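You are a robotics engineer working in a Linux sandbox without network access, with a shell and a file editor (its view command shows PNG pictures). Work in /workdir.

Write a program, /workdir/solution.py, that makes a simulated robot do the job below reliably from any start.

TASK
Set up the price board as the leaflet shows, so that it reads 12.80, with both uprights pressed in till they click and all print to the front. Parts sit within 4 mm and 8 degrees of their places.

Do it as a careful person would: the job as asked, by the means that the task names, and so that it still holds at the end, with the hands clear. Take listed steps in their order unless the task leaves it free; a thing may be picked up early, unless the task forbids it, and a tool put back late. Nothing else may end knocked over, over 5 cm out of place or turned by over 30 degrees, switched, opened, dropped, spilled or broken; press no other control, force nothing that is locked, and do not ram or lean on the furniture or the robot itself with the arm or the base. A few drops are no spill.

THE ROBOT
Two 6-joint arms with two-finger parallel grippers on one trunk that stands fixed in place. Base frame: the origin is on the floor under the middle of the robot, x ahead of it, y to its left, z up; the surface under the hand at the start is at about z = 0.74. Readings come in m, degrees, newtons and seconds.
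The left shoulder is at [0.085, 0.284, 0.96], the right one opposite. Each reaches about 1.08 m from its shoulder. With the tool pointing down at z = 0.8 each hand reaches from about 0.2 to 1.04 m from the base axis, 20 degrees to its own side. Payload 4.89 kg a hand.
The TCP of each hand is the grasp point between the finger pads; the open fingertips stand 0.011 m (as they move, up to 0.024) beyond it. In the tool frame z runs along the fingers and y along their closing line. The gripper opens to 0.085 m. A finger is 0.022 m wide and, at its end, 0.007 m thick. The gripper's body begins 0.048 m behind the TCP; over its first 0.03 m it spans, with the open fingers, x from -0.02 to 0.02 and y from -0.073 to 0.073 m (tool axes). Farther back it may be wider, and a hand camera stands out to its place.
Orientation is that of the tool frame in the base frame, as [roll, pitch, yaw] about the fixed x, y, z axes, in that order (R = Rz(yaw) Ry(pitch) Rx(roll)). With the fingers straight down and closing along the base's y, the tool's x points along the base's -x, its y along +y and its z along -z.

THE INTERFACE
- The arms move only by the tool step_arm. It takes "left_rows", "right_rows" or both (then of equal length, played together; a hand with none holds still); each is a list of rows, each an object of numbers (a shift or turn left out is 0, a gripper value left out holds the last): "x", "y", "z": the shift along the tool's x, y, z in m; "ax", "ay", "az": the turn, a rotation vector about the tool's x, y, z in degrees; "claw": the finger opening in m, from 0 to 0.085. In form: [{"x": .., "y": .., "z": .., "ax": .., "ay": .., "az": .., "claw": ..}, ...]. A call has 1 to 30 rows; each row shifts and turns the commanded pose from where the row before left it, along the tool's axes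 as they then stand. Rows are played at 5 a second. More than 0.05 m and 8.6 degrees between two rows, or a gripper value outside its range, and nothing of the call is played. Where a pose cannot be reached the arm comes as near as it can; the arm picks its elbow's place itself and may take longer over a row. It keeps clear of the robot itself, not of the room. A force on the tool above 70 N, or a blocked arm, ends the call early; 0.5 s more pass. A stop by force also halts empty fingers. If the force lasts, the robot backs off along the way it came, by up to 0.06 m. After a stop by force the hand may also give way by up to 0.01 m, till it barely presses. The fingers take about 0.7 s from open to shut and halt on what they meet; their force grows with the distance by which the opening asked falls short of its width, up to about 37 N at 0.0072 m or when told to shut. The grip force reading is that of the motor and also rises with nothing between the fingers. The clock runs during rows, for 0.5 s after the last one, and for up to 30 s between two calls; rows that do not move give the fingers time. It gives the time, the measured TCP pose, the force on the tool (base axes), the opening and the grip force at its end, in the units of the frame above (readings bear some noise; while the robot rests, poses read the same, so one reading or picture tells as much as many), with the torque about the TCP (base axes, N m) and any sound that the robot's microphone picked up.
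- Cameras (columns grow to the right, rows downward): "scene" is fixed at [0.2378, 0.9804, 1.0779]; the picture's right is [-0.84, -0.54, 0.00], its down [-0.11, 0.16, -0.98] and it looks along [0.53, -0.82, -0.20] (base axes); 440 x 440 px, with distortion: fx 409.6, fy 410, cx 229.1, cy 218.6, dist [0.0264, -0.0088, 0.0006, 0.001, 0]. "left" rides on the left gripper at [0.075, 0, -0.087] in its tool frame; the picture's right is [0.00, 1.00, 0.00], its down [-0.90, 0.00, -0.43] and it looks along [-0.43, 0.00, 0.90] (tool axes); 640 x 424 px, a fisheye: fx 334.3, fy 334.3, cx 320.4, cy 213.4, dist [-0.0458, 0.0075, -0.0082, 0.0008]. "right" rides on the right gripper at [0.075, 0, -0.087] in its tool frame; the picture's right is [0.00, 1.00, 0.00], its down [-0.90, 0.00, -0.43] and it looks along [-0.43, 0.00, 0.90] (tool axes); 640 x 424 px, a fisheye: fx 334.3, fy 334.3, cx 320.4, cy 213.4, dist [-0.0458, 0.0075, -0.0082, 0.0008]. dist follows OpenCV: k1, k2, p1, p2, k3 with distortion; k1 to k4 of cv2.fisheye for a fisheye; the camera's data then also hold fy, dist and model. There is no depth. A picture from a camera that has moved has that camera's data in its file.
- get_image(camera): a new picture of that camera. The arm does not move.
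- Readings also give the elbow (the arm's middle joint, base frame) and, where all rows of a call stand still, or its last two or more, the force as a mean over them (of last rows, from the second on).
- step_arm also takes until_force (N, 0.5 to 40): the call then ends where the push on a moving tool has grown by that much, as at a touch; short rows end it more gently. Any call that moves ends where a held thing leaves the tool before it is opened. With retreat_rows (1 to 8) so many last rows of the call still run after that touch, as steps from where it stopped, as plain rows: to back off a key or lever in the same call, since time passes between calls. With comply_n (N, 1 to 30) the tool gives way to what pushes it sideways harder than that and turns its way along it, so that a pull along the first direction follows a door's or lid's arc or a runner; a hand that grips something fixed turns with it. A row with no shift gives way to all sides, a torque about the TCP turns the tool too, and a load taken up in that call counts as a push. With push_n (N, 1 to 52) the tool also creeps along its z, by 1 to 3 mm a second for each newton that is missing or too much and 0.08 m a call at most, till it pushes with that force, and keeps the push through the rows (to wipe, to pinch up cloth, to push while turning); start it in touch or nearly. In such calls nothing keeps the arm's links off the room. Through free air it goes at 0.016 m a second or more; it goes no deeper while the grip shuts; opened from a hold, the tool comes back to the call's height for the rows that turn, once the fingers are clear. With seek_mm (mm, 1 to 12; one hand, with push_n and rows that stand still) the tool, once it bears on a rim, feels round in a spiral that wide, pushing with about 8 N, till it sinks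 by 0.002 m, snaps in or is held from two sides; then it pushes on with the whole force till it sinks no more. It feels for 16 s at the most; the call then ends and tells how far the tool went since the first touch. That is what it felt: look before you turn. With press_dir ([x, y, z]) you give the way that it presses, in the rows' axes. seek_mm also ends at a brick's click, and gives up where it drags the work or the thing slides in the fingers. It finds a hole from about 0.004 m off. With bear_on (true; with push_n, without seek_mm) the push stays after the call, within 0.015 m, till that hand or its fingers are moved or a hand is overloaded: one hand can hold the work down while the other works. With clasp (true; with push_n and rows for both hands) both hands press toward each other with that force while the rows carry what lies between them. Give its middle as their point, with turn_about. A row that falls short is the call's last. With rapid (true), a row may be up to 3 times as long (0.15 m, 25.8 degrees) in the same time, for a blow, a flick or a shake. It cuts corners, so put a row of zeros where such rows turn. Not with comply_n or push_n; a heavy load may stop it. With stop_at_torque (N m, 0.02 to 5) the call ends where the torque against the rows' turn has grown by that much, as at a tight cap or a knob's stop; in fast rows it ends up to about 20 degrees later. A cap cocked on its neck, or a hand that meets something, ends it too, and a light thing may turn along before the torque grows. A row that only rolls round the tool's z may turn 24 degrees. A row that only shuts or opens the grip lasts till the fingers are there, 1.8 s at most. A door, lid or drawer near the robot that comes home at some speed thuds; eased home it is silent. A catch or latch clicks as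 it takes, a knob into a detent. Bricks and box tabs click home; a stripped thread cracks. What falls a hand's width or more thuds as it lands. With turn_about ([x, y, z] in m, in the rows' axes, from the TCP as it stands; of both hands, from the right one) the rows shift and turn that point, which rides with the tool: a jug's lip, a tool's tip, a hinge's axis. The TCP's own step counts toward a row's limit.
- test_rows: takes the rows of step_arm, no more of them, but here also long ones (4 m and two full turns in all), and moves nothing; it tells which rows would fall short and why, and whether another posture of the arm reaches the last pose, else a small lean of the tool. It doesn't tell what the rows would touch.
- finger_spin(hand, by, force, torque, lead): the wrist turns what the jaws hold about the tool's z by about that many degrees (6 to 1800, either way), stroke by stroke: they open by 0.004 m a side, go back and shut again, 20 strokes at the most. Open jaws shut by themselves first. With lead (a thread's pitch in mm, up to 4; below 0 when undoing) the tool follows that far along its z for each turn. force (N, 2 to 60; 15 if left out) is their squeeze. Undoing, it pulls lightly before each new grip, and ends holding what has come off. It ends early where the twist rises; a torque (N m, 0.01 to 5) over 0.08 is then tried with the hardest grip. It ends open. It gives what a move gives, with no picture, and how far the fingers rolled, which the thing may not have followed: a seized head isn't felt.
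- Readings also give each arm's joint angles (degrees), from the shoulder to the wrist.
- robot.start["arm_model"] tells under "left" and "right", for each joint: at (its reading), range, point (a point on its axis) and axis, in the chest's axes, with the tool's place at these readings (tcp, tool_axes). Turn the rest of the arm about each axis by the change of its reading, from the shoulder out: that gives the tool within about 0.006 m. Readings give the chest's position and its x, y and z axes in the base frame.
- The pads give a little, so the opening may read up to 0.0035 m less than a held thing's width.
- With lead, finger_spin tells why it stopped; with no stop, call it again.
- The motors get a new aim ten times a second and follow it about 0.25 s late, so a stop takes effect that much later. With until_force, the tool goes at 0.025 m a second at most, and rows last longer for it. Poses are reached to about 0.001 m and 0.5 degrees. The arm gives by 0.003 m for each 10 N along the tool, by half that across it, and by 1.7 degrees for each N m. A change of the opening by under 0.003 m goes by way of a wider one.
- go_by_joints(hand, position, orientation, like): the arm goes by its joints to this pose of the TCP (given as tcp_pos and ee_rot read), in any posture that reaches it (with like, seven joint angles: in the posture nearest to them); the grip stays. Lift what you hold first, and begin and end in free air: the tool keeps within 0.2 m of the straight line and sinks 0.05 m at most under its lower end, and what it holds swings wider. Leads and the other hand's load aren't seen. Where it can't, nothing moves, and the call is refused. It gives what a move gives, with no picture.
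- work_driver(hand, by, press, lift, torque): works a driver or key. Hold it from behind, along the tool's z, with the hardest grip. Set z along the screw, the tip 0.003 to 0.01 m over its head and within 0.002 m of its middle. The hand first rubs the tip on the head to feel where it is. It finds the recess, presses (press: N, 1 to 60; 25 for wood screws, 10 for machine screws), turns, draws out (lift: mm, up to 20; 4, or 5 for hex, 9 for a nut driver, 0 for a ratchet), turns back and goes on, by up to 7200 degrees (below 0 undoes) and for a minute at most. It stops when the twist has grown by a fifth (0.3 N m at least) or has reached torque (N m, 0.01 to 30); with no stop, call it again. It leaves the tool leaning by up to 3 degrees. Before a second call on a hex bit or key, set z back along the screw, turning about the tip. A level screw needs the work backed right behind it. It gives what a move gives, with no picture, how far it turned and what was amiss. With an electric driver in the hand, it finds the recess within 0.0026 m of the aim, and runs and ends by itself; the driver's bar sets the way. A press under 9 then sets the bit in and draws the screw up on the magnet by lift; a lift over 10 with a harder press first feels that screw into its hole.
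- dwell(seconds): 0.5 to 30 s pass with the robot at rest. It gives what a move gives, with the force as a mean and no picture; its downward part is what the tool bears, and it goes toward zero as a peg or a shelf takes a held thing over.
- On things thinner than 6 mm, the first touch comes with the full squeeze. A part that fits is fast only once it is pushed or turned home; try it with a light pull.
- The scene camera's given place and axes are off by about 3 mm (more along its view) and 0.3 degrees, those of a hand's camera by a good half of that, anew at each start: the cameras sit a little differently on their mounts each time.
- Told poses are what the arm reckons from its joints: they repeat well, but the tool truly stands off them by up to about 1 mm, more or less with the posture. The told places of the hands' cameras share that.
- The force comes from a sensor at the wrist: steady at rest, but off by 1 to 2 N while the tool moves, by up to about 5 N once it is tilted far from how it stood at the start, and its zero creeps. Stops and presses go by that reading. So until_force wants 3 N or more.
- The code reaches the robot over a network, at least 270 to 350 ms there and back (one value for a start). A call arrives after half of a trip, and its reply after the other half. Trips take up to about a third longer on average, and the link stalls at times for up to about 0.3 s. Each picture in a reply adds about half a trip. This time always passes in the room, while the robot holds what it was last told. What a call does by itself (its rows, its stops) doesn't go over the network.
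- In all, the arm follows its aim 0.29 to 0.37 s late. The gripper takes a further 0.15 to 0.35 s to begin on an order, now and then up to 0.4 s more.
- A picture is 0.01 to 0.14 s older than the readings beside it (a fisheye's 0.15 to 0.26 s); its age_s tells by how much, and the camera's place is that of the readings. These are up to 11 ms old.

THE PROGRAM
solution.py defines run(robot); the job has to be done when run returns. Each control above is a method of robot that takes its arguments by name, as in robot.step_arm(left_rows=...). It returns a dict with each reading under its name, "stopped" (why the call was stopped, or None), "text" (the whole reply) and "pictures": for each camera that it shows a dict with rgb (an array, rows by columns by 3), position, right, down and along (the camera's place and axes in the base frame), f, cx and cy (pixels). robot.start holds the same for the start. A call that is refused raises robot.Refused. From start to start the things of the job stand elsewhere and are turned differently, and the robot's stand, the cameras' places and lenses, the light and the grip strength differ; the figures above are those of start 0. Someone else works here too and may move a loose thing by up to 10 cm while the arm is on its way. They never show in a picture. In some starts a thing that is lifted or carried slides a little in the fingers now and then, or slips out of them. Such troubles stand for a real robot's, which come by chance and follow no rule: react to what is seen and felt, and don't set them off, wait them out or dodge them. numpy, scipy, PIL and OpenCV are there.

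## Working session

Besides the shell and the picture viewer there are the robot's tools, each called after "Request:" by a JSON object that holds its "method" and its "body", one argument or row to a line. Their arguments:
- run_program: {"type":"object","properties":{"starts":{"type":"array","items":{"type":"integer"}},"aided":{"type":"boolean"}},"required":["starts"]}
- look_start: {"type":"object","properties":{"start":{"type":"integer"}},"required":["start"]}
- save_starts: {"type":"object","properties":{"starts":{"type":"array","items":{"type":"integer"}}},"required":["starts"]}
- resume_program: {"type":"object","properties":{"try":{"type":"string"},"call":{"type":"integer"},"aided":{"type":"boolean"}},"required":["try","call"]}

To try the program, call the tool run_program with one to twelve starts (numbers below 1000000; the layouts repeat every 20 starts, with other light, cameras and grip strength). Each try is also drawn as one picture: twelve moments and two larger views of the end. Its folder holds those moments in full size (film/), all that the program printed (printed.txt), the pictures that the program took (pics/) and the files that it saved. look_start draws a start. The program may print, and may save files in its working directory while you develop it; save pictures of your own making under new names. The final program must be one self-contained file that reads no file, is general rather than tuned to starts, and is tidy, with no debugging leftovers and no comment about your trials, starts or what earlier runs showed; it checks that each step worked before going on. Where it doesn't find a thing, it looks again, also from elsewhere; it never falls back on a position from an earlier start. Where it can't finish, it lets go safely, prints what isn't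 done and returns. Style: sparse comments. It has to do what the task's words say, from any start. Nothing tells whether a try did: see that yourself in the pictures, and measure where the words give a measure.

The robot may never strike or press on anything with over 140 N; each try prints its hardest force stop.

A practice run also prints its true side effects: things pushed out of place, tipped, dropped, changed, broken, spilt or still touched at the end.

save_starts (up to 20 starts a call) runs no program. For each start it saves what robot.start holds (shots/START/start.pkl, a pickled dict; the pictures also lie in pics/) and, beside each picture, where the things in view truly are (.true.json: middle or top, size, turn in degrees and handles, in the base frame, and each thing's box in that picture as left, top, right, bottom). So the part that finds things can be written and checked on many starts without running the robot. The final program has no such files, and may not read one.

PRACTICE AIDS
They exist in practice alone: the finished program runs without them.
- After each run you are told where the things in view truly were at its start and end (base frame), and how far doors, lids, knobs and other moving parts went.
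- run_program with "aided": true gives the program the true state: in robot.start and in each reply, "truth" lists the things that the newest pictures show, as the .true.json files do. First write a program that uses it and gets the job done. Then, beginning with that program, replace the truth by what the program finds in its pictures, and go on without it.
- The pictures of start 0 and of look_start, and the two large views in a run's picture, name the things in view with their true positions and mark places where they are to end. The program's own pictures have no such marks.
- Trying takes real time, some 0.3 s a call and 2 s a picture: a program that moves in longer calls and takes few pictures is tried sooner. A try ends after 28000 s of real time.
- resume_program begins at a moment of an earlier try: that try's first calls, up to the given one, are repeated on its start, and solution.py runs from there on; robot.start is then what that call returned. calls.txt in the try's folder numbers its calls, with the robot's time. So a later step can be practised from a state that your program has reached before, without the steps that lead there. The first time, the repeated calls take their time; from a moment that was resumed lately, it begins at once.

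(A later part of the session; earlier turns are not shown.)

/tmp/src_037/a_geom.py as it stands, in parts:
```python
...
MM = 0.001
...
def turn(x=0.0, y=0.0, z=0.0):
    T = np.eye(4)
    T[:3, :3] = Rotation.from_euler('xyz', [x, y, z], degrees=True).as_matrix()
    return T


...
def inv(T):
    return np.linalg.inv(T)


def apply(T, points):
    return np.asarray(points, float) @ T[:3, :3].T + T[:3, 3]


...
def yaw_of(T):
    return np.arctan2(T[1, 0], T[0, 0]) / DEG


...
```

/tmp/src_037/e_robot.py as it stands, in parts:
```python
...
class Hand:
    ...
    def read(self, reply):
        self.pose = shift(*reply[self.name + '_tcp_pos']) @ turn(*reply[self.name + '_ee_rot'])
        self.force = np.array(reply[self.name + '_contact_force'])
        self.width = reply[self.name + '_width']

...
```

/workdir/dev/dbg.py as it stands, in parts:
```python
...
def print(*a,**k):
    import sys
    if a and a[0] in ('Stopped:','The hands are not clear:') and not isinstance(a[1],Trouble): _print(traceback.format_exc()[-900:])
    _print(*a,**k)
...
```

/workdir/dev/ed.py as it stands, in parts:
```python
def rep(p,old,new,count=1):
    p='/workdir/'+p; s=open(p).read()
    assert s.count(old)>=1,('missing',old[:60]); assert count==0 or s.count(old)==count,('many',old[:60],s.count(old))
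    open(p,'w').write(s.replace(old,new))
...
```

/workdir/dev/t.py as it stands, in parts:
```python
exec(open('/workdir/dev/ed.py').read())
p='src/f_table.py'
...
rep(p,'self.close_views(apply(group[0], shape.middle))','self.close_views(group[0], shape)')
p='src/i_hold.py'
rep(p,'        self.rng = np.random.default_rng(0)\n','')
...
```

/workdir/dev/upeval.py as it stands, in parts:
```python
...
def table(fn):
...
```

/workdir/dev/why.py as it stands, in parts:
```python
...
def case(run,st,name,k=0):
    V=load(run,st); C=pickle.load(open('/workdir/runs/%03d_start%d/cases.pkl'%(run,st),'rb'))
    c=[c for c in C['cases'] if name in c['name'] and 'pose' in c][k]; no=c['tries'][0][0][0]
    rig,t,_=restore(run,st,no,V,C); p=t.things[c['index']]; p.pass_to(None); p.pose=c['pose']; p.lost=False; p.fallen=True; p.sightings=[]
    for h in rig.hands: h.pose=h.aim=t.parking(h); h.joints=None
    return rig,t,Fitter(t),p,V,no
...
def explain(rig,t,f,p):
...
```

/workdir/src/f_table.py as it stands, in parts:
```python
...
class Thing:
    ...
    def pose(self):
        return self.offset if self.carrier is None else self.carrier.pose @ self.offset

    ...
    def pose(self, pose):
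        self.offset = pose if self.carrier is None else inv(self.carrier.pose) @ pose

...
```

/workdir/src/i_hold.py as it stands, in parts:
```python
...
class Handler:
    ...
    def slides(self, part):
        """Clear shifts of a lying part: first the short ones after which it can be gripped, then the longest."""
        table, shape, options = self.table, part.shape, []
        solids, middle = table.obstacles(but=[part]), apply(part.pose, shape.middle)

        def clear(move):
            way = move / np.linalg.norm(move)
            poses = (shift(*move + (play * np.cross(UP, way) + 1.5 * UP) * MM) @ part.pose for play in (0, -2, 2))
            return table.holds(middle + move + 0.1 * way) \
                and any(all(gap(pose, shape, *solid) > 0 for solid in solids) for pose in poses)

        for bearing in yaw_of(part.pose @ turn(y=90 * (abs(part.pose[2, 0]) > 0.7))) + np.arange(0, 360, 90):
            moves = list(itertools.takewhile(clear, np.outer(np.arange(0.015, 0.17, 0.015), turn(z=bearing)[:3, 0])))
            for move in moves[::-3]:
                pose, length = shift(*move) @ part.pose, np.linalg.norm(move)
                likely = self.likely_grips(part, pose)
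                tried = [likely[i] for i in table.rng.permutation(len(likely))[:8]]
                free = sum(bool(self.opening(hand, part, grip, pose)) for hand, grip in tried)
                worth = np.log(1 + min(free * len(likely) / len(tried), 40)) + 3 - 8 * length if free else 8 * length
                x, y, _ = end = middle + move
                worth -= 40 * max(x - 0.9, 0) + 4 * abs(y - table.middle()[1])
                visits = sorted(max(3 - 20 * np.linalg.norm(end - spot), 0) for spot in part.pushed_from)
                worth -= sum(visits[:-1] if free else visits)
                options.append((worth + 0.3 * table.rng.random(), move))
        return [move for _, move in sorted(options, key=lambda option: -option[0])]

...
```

View /workdir/v/a.png

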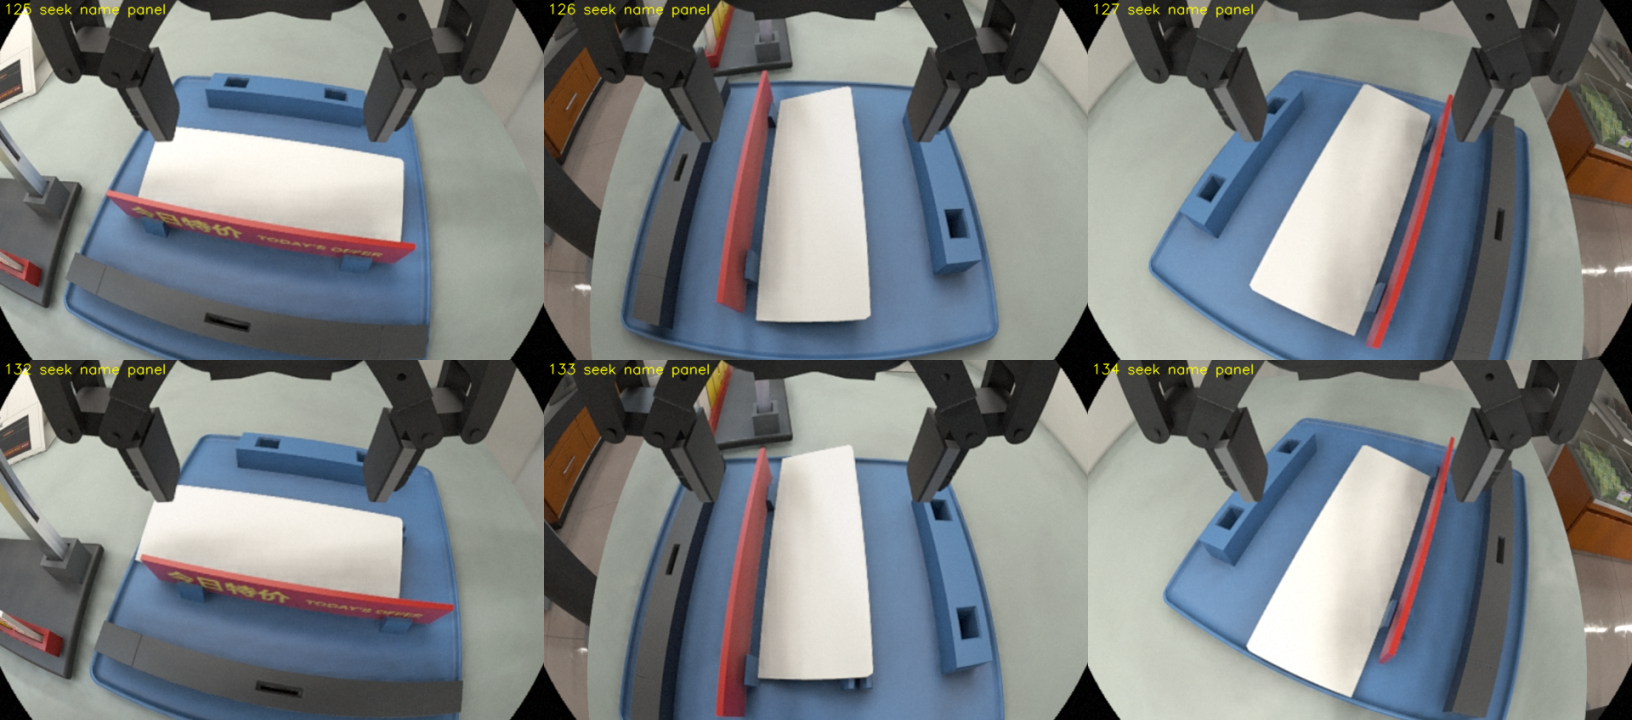

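```bash
cd /workdir && export OMP_NUM_THREADS=1 OPENBLAS_NUM_THREADS=1 && python3 - <<'E'
exec(open('dev/ed.py').read())
rep('src/i_hold.py',"""        for bearing in yaw_of(part.pose @ turn(y=90 * (abs(part.pose[2, 0]) > 0.7))) + np.arange(0, 360, 90):
            moves = list(itertools.takewhile(clear, np.outer(np.arange(0.015, 0.17, 0.015), turn(z=bearing)[:3, 0])))
""","""        normal = part.pose[:3, np.abs(part.pose[2, :3]).argmax()]
        for bearing in yaw_of(part.pose @ turn(y=90 * (abs(part.pose[2, 0]) > 0.7))) + np.arange(0, 360, 90):
            way = turn(z=bearing)[:3, 0]
            way[2] = max(-way @ normal / normal[2], 0)
            moves = list(itertools.takewhile(clear, np.outer(np.arange(0.015, 0.17, 0.015), way)))
""")
rep('src/i_hold.py',"options.append((worth + 0.3 * table.rng.random(), move))","options.append((worth + 0.3 * table.rng.random(), move * (1, 1, 0)))")
E
timeout 550 python3 - <<'E'
exec(open('dev/why.py').read())
for k in (1,2,3):
    rig,t,f,p,V,no=case(38,244,'name',k); explain(rig,t,f,p)
    R=inv(t.frame_rack.pose); print('low edge',apply(R@p.pose,p.shape.skin).min(0)/MM)
E
sed -n 1,400p runs/038_start244/calls.txt | sed -n '285,318p' | cut -c1-110; cat dev/e15.py
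```

```text
name panel [ 719.74 -260.43  761.95] 0 {}
 slides [[74.0, -14.0], [29.0, -6.0], [118.0, -22.0], [162.0, -31.0], [6.0, 29.0], [-3.0, -15.0]]
   [ 74. -14.] {'offer panel': 280, 'reach': 22, 'wrist-upright': 33, 'top rail': 28, 'frame rack': 22, 'table': 14, 'rim': 1}
   [29. -6.] {'offer panel': 299, 'reach': 14, 'wrist-upright': 26, 'top rail': 30, 'frame rack': 21, 'table': 9, 'rim': 1}
   [118. -22.] {'offer panel': 289, 'reach': 21, 'wrist-upright': 19, 'top rail': 37, 'frame rack': 25, 'table': 8, 'rim': 1}
low edge [-102.86  -32.04    7.8 ]
name panel [ 724.83 -227.86  761.76] 0 {}
 slides [[74.0, -14.0], [29.0, -6.0], [118.0, -23.0], [162.0, -31.0], [-8.0, -44.0]]
   [ 74. -14.] {'offer panel': 282, 'reach': 28, 'wrist-upright': 33, 'top rail': 33, 'frame rack': 14, 'upright': 3, 'table': 4, 'rim': 1, 'unit tile': 2}
   [29. -6.] {'offer panel': 275, 'reach': 29, 'wrist-upright': 34, 'top rail': 28, 'frame rack': 20, 'upright': 4, 'rim': 3, 'unit tile': 3, 'table': 4}
   [118. -23.] {'offer panel': 279, 'reach': 23, 'wrist-upright': 25, 'top rail': 40, 'frame rack': 16, 'upright': 5, 'rim': 3, 'table': 8, 'unit tile': 1}
low edge [-135.53  -32.82    7.67]
name panel [ 715.65 -277.46  761.87] 0 {}
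 slides [[74.0, -14.0], [118.0, -23.0], [29.0, -6.0], [162.0, -31.0], [8.0, 44.0]]
   [ 74. -14.] {'offer panel': 297, 'reach': 18, 'wrist-upright': 21, 'top rail': 30, 'frame rack': 20, 'rim': 1, 'table': 13}
   [118. -23.] {'offer panel': 296, 'reach': 17, 'wrist-upright': 30, 'top rail': 23, 'frame rack': 20, 'rim': 2, 'table': 12}
   [29. -6.] {'offer panel': 301, 'reach': 25, 'wrist-upright': 17, 'top rail': 33, 'frame rack': 16, 'table': 7, 'rim': 1}
low edge [-85.31 -32.55   7.83]
285 621.6 s step_arm
286 624.2 s step_arm
287 624.5 s get_image
288 625.1 s get_image
289 629.0 s step_arm
290 632.6 s step_arm
291 633.0 s get_image
292 633.5 s get_image
293 656.3 s step_arm
294 656.8 s get_image
295 660.5 s step_arm
296 660.8 s get_image
297 666.4 s step_arm
298 666.8 s get_image
299 687.4 s step_arm
300 692.9 s step_arm
301 693.3 s get_image
302 695.0 s step_arm
303 699.1 s step_arm
304 701.0 s step_arm
305 703.2 s step_arm
306 706.5 s step_arm
307 709.4 s step_arm
308 711.2 s step_arm
309 715.2 s step_arm
310 717.1 s step_arm
311 717.5 s get_image
312 718.0 s get_image
313 722.0 s step_arm
314 725.7 s step_arm
315 726.0 s get_image
316 726.5 s get_image
317 748.6 s step_arm
318 749.0 s get_image
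def resume(robot,run,call,case=None):
    t,f,jobs,i=load_state(robot,run,call); rig=t.rig
    for h in rig.hands: h.read(robot.start); h.aim=h.pose; h.claw=min(h.width,OPEN); h.holds=0
    t.base.surveyed=t.base.pose; p=jobs[i].part; f.finder.vacated=(p.pose,p.shape)
    if case is not None:
        C=pickle.load(open('/workdir/runs/%s/cases.pkl'%run,'rb'))['cases'][case]; S=pickle.load(open('/workdir/runs/%s/shots.pkl'%run,'rb'))
        f.finder.before=[View(dict(rgb=s['rgb'],f=s['focal'][0],fy=s['focal'][1],cx=s['centre'][0],cy=s['centre'][1],dist=s['dist'],model='fisheye'),s['pose'],[(T,gripper_shape(w)) for T,w in s['tools'].values()]) for s in [S[k] for k in C['before']]]
        for v,k in zip(f.finder.before,C['before']): v.no=k
        p.pass_to(None); p.pose=C['pose']; p.fallen=True; del S
    return t,f,jobs,i
def _run(robot):
    t,f,jobs,i=resume(robot,'034_start203',347,4); p=jobs[i].part; p.sightings=[]
    for j in jobs[i:i+1]: f.fit_part(j)
    f.let_go()
```

```bash
cd /workdir && wc -l src/*.py && cat src/i_hold.py
```

```text
    85 src/a_geom.py
   292 src/b_shapes.py
   191 src/c_vision.py
   112 src/d_search.py
   282 src/d_wide.py
   196 src/e_robot.py
   304 src/f_table.py
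   158 src/g_base.py
   136 src/h_find.py
   376 src/i_hold.py
   391 src/j_fit.py
    39 src/k_run.py
  2562 total


# ---------------------------------------------------------------- taking parts up and passing them between the hands

STANDOFF = 65
HANDOVER_COST = 4
PUSH_GAP = 0.007


@dataclasses.dataclass
class Grip:
    """The tool's pose in a part's frame. `feels`: the fingertips end at the far face and feel for what is under it."""
    pose: np.ndarray
    width: float
    cost: float
    feels: bool


def leaning(grip, angle):
    """The grip for a plate that lies on a slope: one finger at its low edge, the other down past its high edge."""
    tip = shift(0, -np.sign(angle) * grip.width / 2, tip_depth(grip.width))
    return dataclasses.replace(grip, pose=grip.pose @ tip @ turn(x=angle) @ inv(tip), cost=grip.cost + abs(angle) / 4)


@functools.lru_cache(None)
def grips(shape):
    """All the ways to pinch one of the shape's boxes."""
    found, axes = [], np.eye(3)
    pad = np.array(lattice(np.linspace(-10, 10, 11), np.linspace(-35, -1, 18))) * MM
    tilts = (0, -15, 15, -30, 30, -48, 48)
    for box, (a, u, v), side, tilt in lattice(shape.boxes, itertools.permutations(range(3)), (1, -1), tilts):
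        size, middle = box[1] - box[0], box.mean(0)
        if size[a] > 0.076 or shape is STAR and 0.03 < size[a] < 0.06:
            continue
        along = side * axes[v] * np.cos(tilt * DEG) + axes[u] * np.sin(tilt * DEG)
        frame = np.c_[np.cross(axes[a], along), axes[a], along]
        points, corner = pad @ frame[:, ::2].T, 0.011 * abs(np.sin(tilt * DEG))
        depths = {0.031 + corner / 2, 0.024, 0.018, 0.011, min(size[v] - 0.5 * MM, 0.018)}
        for depth, offset in lattice(sorted(depths), np.array((0, -12, 12, -24, 24, -45, 45, -80, 80)) * MM):
            tip = side * axes[v] * (depth - corner - size[v] / 2)
            inside = np.abs(tip + points)[:, v] < size[v] / 2
            if abs(offset) > max(size[u] / 2 - 0.006, 0) or not inside.any():
                continue
            tip[u] = offset - points[inside, u].mean()
            touch = np.all(np.abs(tip + points) <= size / 2, axis=1)
            pose = shift(*middle + tip - along * tip_depth(size[a]))
            pose[:3, :3] = frame
            if touch.any() and points[touch].dot(along).max() > -0.02 \
                    and gripper_shape(size[a] + 0.006).nearest(apply(inv(pose), shape.skin)) > 0.002:
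                lever = np.linalg.norm(middle + tip + points[touch].mean(0) - shape.middle)
                cost = size[a] / 0.03 + lever / 0.025 + (lever / 0.07) ** 2
                cost = cost + 3 * (1 - np.sqrt(touch.mean())) + abs(tilt) / 90
                found += [Grip(pose @ turn(z=flip), size[a], cost, abs(depth - size[v]) < 0.002) for flip in (0, 180)]
    if shape is STAR:
        spins = [at(z=56) @ turn(y=angle) @ at(z=-56) for angle in (-44, -22, 22, 44)]
        found += [dataclasses.replace(grip, pose=spin @ grip.pose) for grip in found for spin in spins
                  if grip.width > 0.06 and abs(grip.pose[1, 2]) > 0.6]
    return found + [leaning(grip, angle) for grip in found for angle in (-16, -8, 8, 16)
                    if grip.feels and grip.width > 0.03 and abs(grip.pose[1, 2]) > 0.99]


def strain(hand, tools):
    """How awkward these poses of the tool are for this arm: least when it points down, its camera outward or back."""
    x, z = tools[..., :3, 0], tools[..., :3, 2]
    return 3 * (1 + z[..., 2]) + 2 * np.maximum(hand.side * z[..., 1], 0) + 2 * np.maximum(-z[..., 0], 0) \
        + 0.8 * np.abs(z[..., 1]) + 0.3 * (1 + x[..., 0]) ** 2 - 0.1 * hand.side * x[..., 1]


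def compatible(first, second):
    """Whether two hands can hold a part with these grips, and come and go."""
    shapes = [gripper_shape(min(grip.width + 0.014, OPEN)) for grip in (first, second)]
    return all(gap(first.pose @ at(z=-a), shapes[0], second.pose @ at(z=-b), shapes[1]) > 0.003
               for a, b in ((0, 0), (0, 20), (20, 0), (0, 45), (45, 0)))


class Handler:
    def __init__(self, table, finder):
        self.table, self.rig, self.finder = table, table.rig, finder

    def holder(self, part):
        return part.carrier if part.carrier in self.rig.hands else None

    def hold_on(self, part):
        return Grip(inv(part.offset), part.carrier.holds, 0, False)

    def after_slip(self, part):
        """The part's place is unknown, and the hands go up."""
        part.lose()
        for hand in self.rig.hands:
            hand.holds = 0.0
        self.rig.move({hand: [at(z=50) @ hand.aim] for hand in self.rig.hands})

    def opening(self, hand, part, grip, pose):
        """The finger opening with which the hand can get to this grip and lift the part; None if it can't."""
        tool = pose @ grip.pose @ at(z=-1.5 * grip.feels)
        path = [tool, tool @ at(z=-STANDOFF), tool, at(z=45) @ tool]
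        for width in np.minimum(grip.width + np.array((0.022, 0.012, 0.007)), OPEN):
            if self.table.passable(hand, path, 0.0015, width=width, but=[part], arms=False):
                return width
        return None

    def likely_grips(self, part, pose):
        """The (hand, grip) pairs that are in reach and seem free if the part lies at this pose."""
        table, options = self.table, np.array(grips(part.shape))
        tools = pose @ np.array([grip.pose for grip in options])
        reached = np.array([hand.reaches(tools) & (tools[:, 2, 2] < -0.3) for hand in self.rig.hands])
        solids = [solid for solid in table.solids(but=[part]) if gap(pose, part.shape, *solid) < FAR]
        for width in {grip.width for grip in options}:
            some = reached.any(0) & [grip.width == width for grip in options]
            corners = np.vstack([lattice(*box.T) for box in gripper_shape(min(width + 0.007, OPEN)).boxes])
            points = carry(tools[some] @ at(z=-1.5), corners)
            rooms = [points[..., 2] - table.z] + [shape.distance(apply(inv(T), points)) for T, shape in solids]
            reached[:, some] &= np.min(rooms, axis=(0, 2)) > 0.001
        return [(hand, grip) for hand, good in zip(self.rig.hands, reached) for grip in options[good]]

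    def choices(self, part, merit):
        """(hand, grip, opening) to take the part with, best first. `merit` gives a grip's (cost, check) in use."""
        options = []
        for hand, grip in self.likely_grips(part, part.pose):
            tool = part.pose @ grip.pose
            cost = grip.cost + strain(hand, tool) + 4 * max(hand.side * (self.table.middle()[1] - tool[1, 3]), 0)
            cost += sum(3 * np.all(np.less(apart(tool, miss), (0.03, 20))) for miss in part.misses)
            extra, check = merit(hand, grip)
            options.append((cost + HANDOVER_COST, hand, grip, None))
            if extra < HANDOVER_COST:
                options.append((cost + extra, hand, grip, check))
        for _, hand, grip, check in sorted(options, key=lambda option: option[0]):
            opening = self.opening(hand, part, grip, part.pose)
            if opening and (check is None or check()):
                yield hand, grip, opening

    def slides(self, part):
        """Clear shifts of a lying part: first the short ones after which it can be gripped, then the longest."""
        table, shape, options = self.table, part.shape, []
        solids, middle = table.obstacles(but=[part]), apply(part.pose, shape.middle)

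        def clear(move):
            way = move / np.linalg.norm(move)
            poses = (shift(*move + (play * np.cross(UP, way) + 1.5 * UP) * MM) @ part.pose for play in (0, -2, 2))
            return table.holds(middle + move + 0.1 * way) \
                and any(all(gap(pose, shape, *solid) > 0 for solid in solids) for pose in poses)

        normal = part.pose[:3, np.abs(part.pose[2, :3]).argmax()]
        for bearing in yaw_of(part.pose @ turn(y=90 * (abs(part.pose[2, 0]) > 0.7))) + np.arange(0, 360, 90):
            way = turn(z=bearing)[:3, 0]
            way[2] = max(-way @ normal / normal[2], 0)
            moves = list(itertools.takewhile(clear, np.outer(np.arange(0.015, 0.17, 0.015), way)))
            for move in moves[::-3]:
                pose, length = shift(*move) @ part.pose, np.linalg.norm(move)
                likely = self.likely_grips(part, pose)
                tried = [likely[i] for i in table.rng.permutation(len(likely))[:8]]
                free = sum(bool(self.opening(hand, part, grip, pose)) for hand, grip in tried)
                worth = np.log(1 + min(free * len(likely) / len(tried), 40)) + 3 - 8 * length if free else 8 * length
                x, y, _ = end = middle + move
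                worth -= 40 * max(x - 0.9, 0) + 4 * abs(y - table.middle()[1])
                visits = sorted(max(3 - 20 * np.linalg.norm(end - spot), 0) for spot in part.pushed_from)
                worth -= sum(visits[:-1] if free else visits)
                options.append((worth + 0.3 * table.rng.random(), move * (1, 1, 0)))
        return [move for _, move in sorted(options, key=lambda option: -option[0])]

    def pushes(self, part, move):
        """(hand, tool pose) pairs that put the shut fingertips just behind the part, the least leaning first."""
        way, skin = move / np.linalg.norm(move), apply(part.pose, part.shape.skin)
        rear = skin[skin @ way < (skin @ way).min() + 0.002]
        spot = rear.mean(0) + 0.002 * UP - PUSH_GAP * way
        hands = sorted(self.rig.hands, key=lambda hand: hand.side * (self.table.middle()[1] - spot[1]))
        fingers = np.array(lattice((-0.011, 0.011), (-0.007, 0.007), tip_depth(0) - np.arange(0, 0.03, 0.003)))
        leans = lattice([0], [0], (90, -90, 0, 180)) + list(self.table.rng.uniform(-1, 1, (1200, 3)) * (55, 58, 180))
        for (aside, ahead, roll), hand in lattice(sorted(leans, key=lambda lean: np.hypot(*lean[:2])), hands):
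            tool = turn(aside, ahead, np.arctan2(way[1], way[0]) / DEG) @ DOWN @ turn(z=roll)
            points = apply(tool, fingers)
            tip = points[points[:, 2] < points[:, 2].min() + 0.5 * MM].mean(0)
            level = points[points[:, 2] - tip[2] < np.ptp(rear[:, 2]) + MM]
            yield hand, shift(*spot - tip - way * ((level - tip) @ way).max()) @ tool

    def nudge(self, part):
        """Pushes a lying part by its edge to where it can be gripped."""
        table, rig = self.table, self.rig
        for move, hand, tool in ((move, *push) for move in self.slides(part)[:8] for push in self.pushes(part, move)):
            run_up = PUSH_GAP * move / np.linalg.norm(move)
            path = [at(z=40) @ tool, tool, shift(*move + run_up) @ tool, shift(*move) @ at(z=40) @ tool]
            if table.passable(hand, path, 0.0015, width=0.0, but=[part], arms=False):
                hand.claw = 0.0
                if table.visit(hand, path[0]):
                    break
        else:
            raise Trouble(f'the {part.name} lies where it cannot be gripped')
        part.pushed_from.append(apply(part.pose, part.shape.middle))
        if rig.go(hand, at(z=-10) @ tool, step=0.004, until_force=6):
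            rig.go(hand, at(z=0.7) @ hand.aim, settle=1)
        end = shift(*move + run_up) @ hand.aim
        for _ in range(3):
            if not rig.go(hand, end, step=0.005, until_force=3.5):
                break
        rig.go(hand, shift(*-run_up) @ at(z=3) @ hand.aim, shift(*-run_up) @ at(z=45) @ hand.aim)
        part.lose()

    def close_on(self, hand, part, grip):
        """From the standoff: goes in and grips. Backs off again and tells False if that fails."""
        rig, opening = self.rig, hand.claw
        tool = part.pose @ grip.pose
        rig.go(hand, tool @ at(z=5 - STANDOFF) @ hand.lag(), settle=1)
        growth = (tip_depth(grip.width + 0.006) - tip_depth(opening)) / MM
        goal = tool @ at(z=(growth + 5.5) * grip.feels)
        touched = rig.go(hand, goal @ hand.lag(), step=0.005, until_force=7)
        if not touched or (inv(tool) @ hand.pose)[2, 3] > -0.004:
            if grip.feels or touched:
                rig.go(hand, hand.aim @ at(z=-growth - 0.2), settle=1)
            rig.grip(hand, 0.0)
            if abs(hand.width - grip.width) < max(0.0025, 0.1 * grip.width) and hand.width > 0.0015:
                return True
            rig.grip(hand, opening)
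        rig.go(hand, hand.aim @ at(z=-STANDOFF), step=0.02)
        return False

    def take(self, part, merit, prepare=None):
        """One try at taking the part from where it stands or lies. Tells whether there is a way to get at it."""
        table, rig = self.table, self.rig
        planned, source = part.pose, part.carrier or part
        for hand, grip, opening in itertools.islice(self.choices(part, merit), 6):
            if part.fallen or not (prepare and prepare(hand, grip)):
                table.park(rig.other(hand))
            hand.claw = opening
            if table.visit(hand, planned @ grip.pose @ at(z=-STANDOFF)):
                break
        else:
            return False
        if not table.confirm(source, [rig.look(hand)]) and not part.fallen:
            table.locate(source, hand)
        if apart(planned, part.pose)[0] > 0.008:
            return True
        if apart(hand.aim, part.pose @ grip.pose)[0] > 0.08:
            table.travel(hand, part.pose @ grip.pose @ at(z=-STANDOFF), opening)
        if self.close_on(hand, part, grip):
            part.carrier, part.offset, hand.holds = hand, inv(grip.pose), hand.width
            for _ in range(4):
                if rig.go(hand, at(z=42) @ hand.aim, step=0.012) or table.room(hand, hand.aim, arms=False) > 0.004:
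                    break
        else:
            part.misses.append(part.pose @ grip.pose)
            part.lose()
        return True

    def release(self, part, carrier):
        hand = part.carrier
        part.pass_to(carrier)
        claw, hand.holds = min(hand.holds + 0.014, OPEN), 0.0
        self.rig.grip(hand, claw)
        self.rig.go(hand, hand.aim @ at(z=-STANDOFF), step=0.015)

    def lay(self, part, pose):
        """Lowers the held part at this pose till it touches, and lets go."""
        hand = part.carrier
        self.table.travel(hand, at(z=50) @ pose @ inv(part.offset))
        self.rig.go(hand, at(z=-60) @ hand.aim, step=0.005, until_force=6)
        self.release(part, None)

    def measure_part(self, part, views, poses=(), others=(), trust=1.1):
        """Fits the part from these poses, or as held and perhaps slid, with the other things' bodies.
        Stores the poses and gives the views if it was made out."""
        play, pivot, results = (2,) * 6, np.eye(4), []
        if self.holder(part):
            play, pivot = (3, 1, 3, 0.7, 3, 0.7), inv(part.offset)
            probes = [Probe(view, self.table.solids(but=[part])) for view in views]
            poses = [part.pose, slide_search(probes, part)]
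        for pose in poses:
            bodies = {thing: copy.copy(body) for thing, body in dict(others).items()}
            bodies[part] = Body(part.shape, pose, play, pivot, reach=6)
            fitted = self.table.measure(views, bodies)
            results.append((part.credit(bodies[part], fitted) * (1 if results else trust), bodies, fitted))
        credit, bodies, fitted = max(results, key=lambda result: result[0])
        if not credit or any(body.match < 0.42 for body in bodies.values()):
            return None
        for thing, body in bodies.items():
            thing.pose = body.pose
        return fitted

    def meet(self, part, visits):
        """Holds the part out and brings the other hand near it. A visit is (cost, pose in the part's frame, opening).
        Returns the index of the one that was made."""
        table, rig, giver = self.table, self.rig, part.carrier
        taker, held = rig.other(giver), inv(part.offset)
        if not visits:
            raise Trouble(f'the other hand cannot get at the {part.name}')
        costs, poses, openings = map(np.array, zip(*visits))
        index = table.rng.integers(len(visits), size=100000)
        spots = table.rng.uniform((-0.07, -0.25, 0.12), (0.22, 0.25, 0.45), (len(index), 3))
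        places = random_turns(len(index), table.rng)
        places[:, :3, 3] = table.middle() + spots
        places = places @ shift(*-part.shape.middle)
        gives, takes = places @ held, places @ poses[index]
        costs = costs[index] + strain(giver, gives) + strain(taker, takes) + np.abs(spots - (0.14, 0, 0)) @ (4, 3, 6)
        order = np.argsort(np.where(giver.reaches(gives) & taker.reaches(takes), costs, np.inf))
        table.park(taker)
        for k in order[:600]:
            if table.passable(giver, [gives[k], gives[k] @ at(z=-STANDOFF)], 0.03):
                with giver.supposing(gives[k]):
                    path, taker.claw = [takes[k], takes[k] @ at(z=-STANDOFF)], openings[index[k]]
                    free = table.passable(taker, path, 0.002, width=taker.claw, but=[part])
                    way = free and table.route(taker, path[1])
                if way and table.drive(giver, table.route(giver, gives[k])) and table.drive(taker, way):
                    return index[k]
                table.park(taker)
        raise Trouble(f'the hands cannot meet with the {part.name}')

    def sight_held(self, part):
        """Measures the part that is held out, with both cameras."""
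        views = self.measure_part(part, [self.rig.look(hand) for hand in self.rig.hands])
        if views and part.sightings is not None:
            part.sightings += [(view, part.pose) for view in views]

    def recognise(self, part):
        """Settles which way a part is turned if its sightings tell. Else gives the turnings to be looked at."""
        if part.sightings is None:
            return []
        ways = turnings(part.shape)
        scores = [[likeness(mark, view, pose @ way) for mark in part.marks for view, pose in part.sightings[-8:]]
                  for way in ways]
        best = np.array([max((s for s in row if s is not None), default=-1) for row in scores])
        if best.max() > max(0.62 - 0.01 * len(part.sightings), np.sort(best)[-2] + 0.15):
            part.offset, part.sightings = part.offset @ ways[best.argmax()], None
            return []
        known = np.array([sum(s is not None for s in row) for row in scores]) - 5 * np.maximum(best, 0)
        return [way for way, share in zip(ways, known) if share < known.min() + 0.5 or share == 0]

    def inspect(self, part):
        """Shows the held part to the other hand's camera till it is known which way it is turned."""
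        table, viewer, held = self.table, self.rig.other(part.carrier), self.hold_on(part)
        for lap in range(5):
            ways = self.recognise(part)
            if not ways:
                return
            visits = []
            for way, mark, lean, bearing in lattice(ways, part.marks, (20, 45), np.arange(0, 360, 45) + 20 * lap):
                points, normal = apply(way, mark.points[::7]), way[:3, :3] @ mark.normal
                facing = Rotation.align_vectors([-normal], [UP])[0].as_rotvec()
                frame = twist(np.r_[points.mean(0), facing])
                camera = frame @ turn(z=bearing) @ turn(x=lean) @ shift(z=-0.15)
                eye = apply(inv(held.pose), camera[:3, 3])
                hidden = gripper_shape(held.width).hides(eye, apply(inv(held.pose), points))
                if hidden.mean() < 0.35:
                    visits += [(lean / 30 + 4 * hidden.mean() + 2 * table.rng.random() * bool(lap),
                                camera @ turn(z=roll) @ inv(viewer.mount), OPEN) for roll in (0, 90, 180, 270)]
            self.meet(part, visits)
            self.sight_held(part)
        if self.recognise(part):
            raise Trouble(f'it cannot be seen which way the {part.name} is turned')

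    def hand_over(self, part, merit):
        """Passes the part to the other hand: into a grip that serves, else into one from which that can be had."""
        rig, giver, held = self.rig, part.carrier, self.hold_on(part)
        taker = rig.other(giver)

        def serving(hand):
            options = sorted(((*merit(hand, grip), grip) for grip in grips(part.shape)), key=lambda o: o[0] + o[2].cost)
            return ((cost + grip.cost, grip) for cost, check, grip in options if cost < HANDOVER_COST and check())

        offers = list(itertools.islice(((cost, grip) for cost, grip in serving(taker) if compatible(held, grip)), 16))
        if not offers:
            goals = [grip for _, grip in itertools.islice(serving(giver), 8)]
            offers = ((grip.cost, grip) for grip in sorted(grips(part.shape), key=lambda grip: grip.cost)
                      if compatible(held, grip) and any(compatible(grip, goal) for goal in goals))
            offers = list(itertools.islice(offers, 30))
        grip = offers[self.meet(part, [(cost, grip.pose, min(grip.width + 0.016, OPEN)) for cost, grip in offers])][1]
        planned = part.pose
        self.sight_held(part)
        if apart(planned, part.pose)[0] > 0.003 and not compatible(self.hold_on(part), grip):
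            return
        width, giver.holds = giver.holds, 0.0
        if self.close_on(taker, part, grip):
            part.carrier, part.offset, taker.holds = taker, inv(grip.pose), taker.width
            rig.grip(giver, min(width + 0.012, OPEN))
            rig.go(giver, giver.aim @ at(z=-STANDOFF), step=0.015)
        else:
            giver.holds = width
            rig.check_holds()
```

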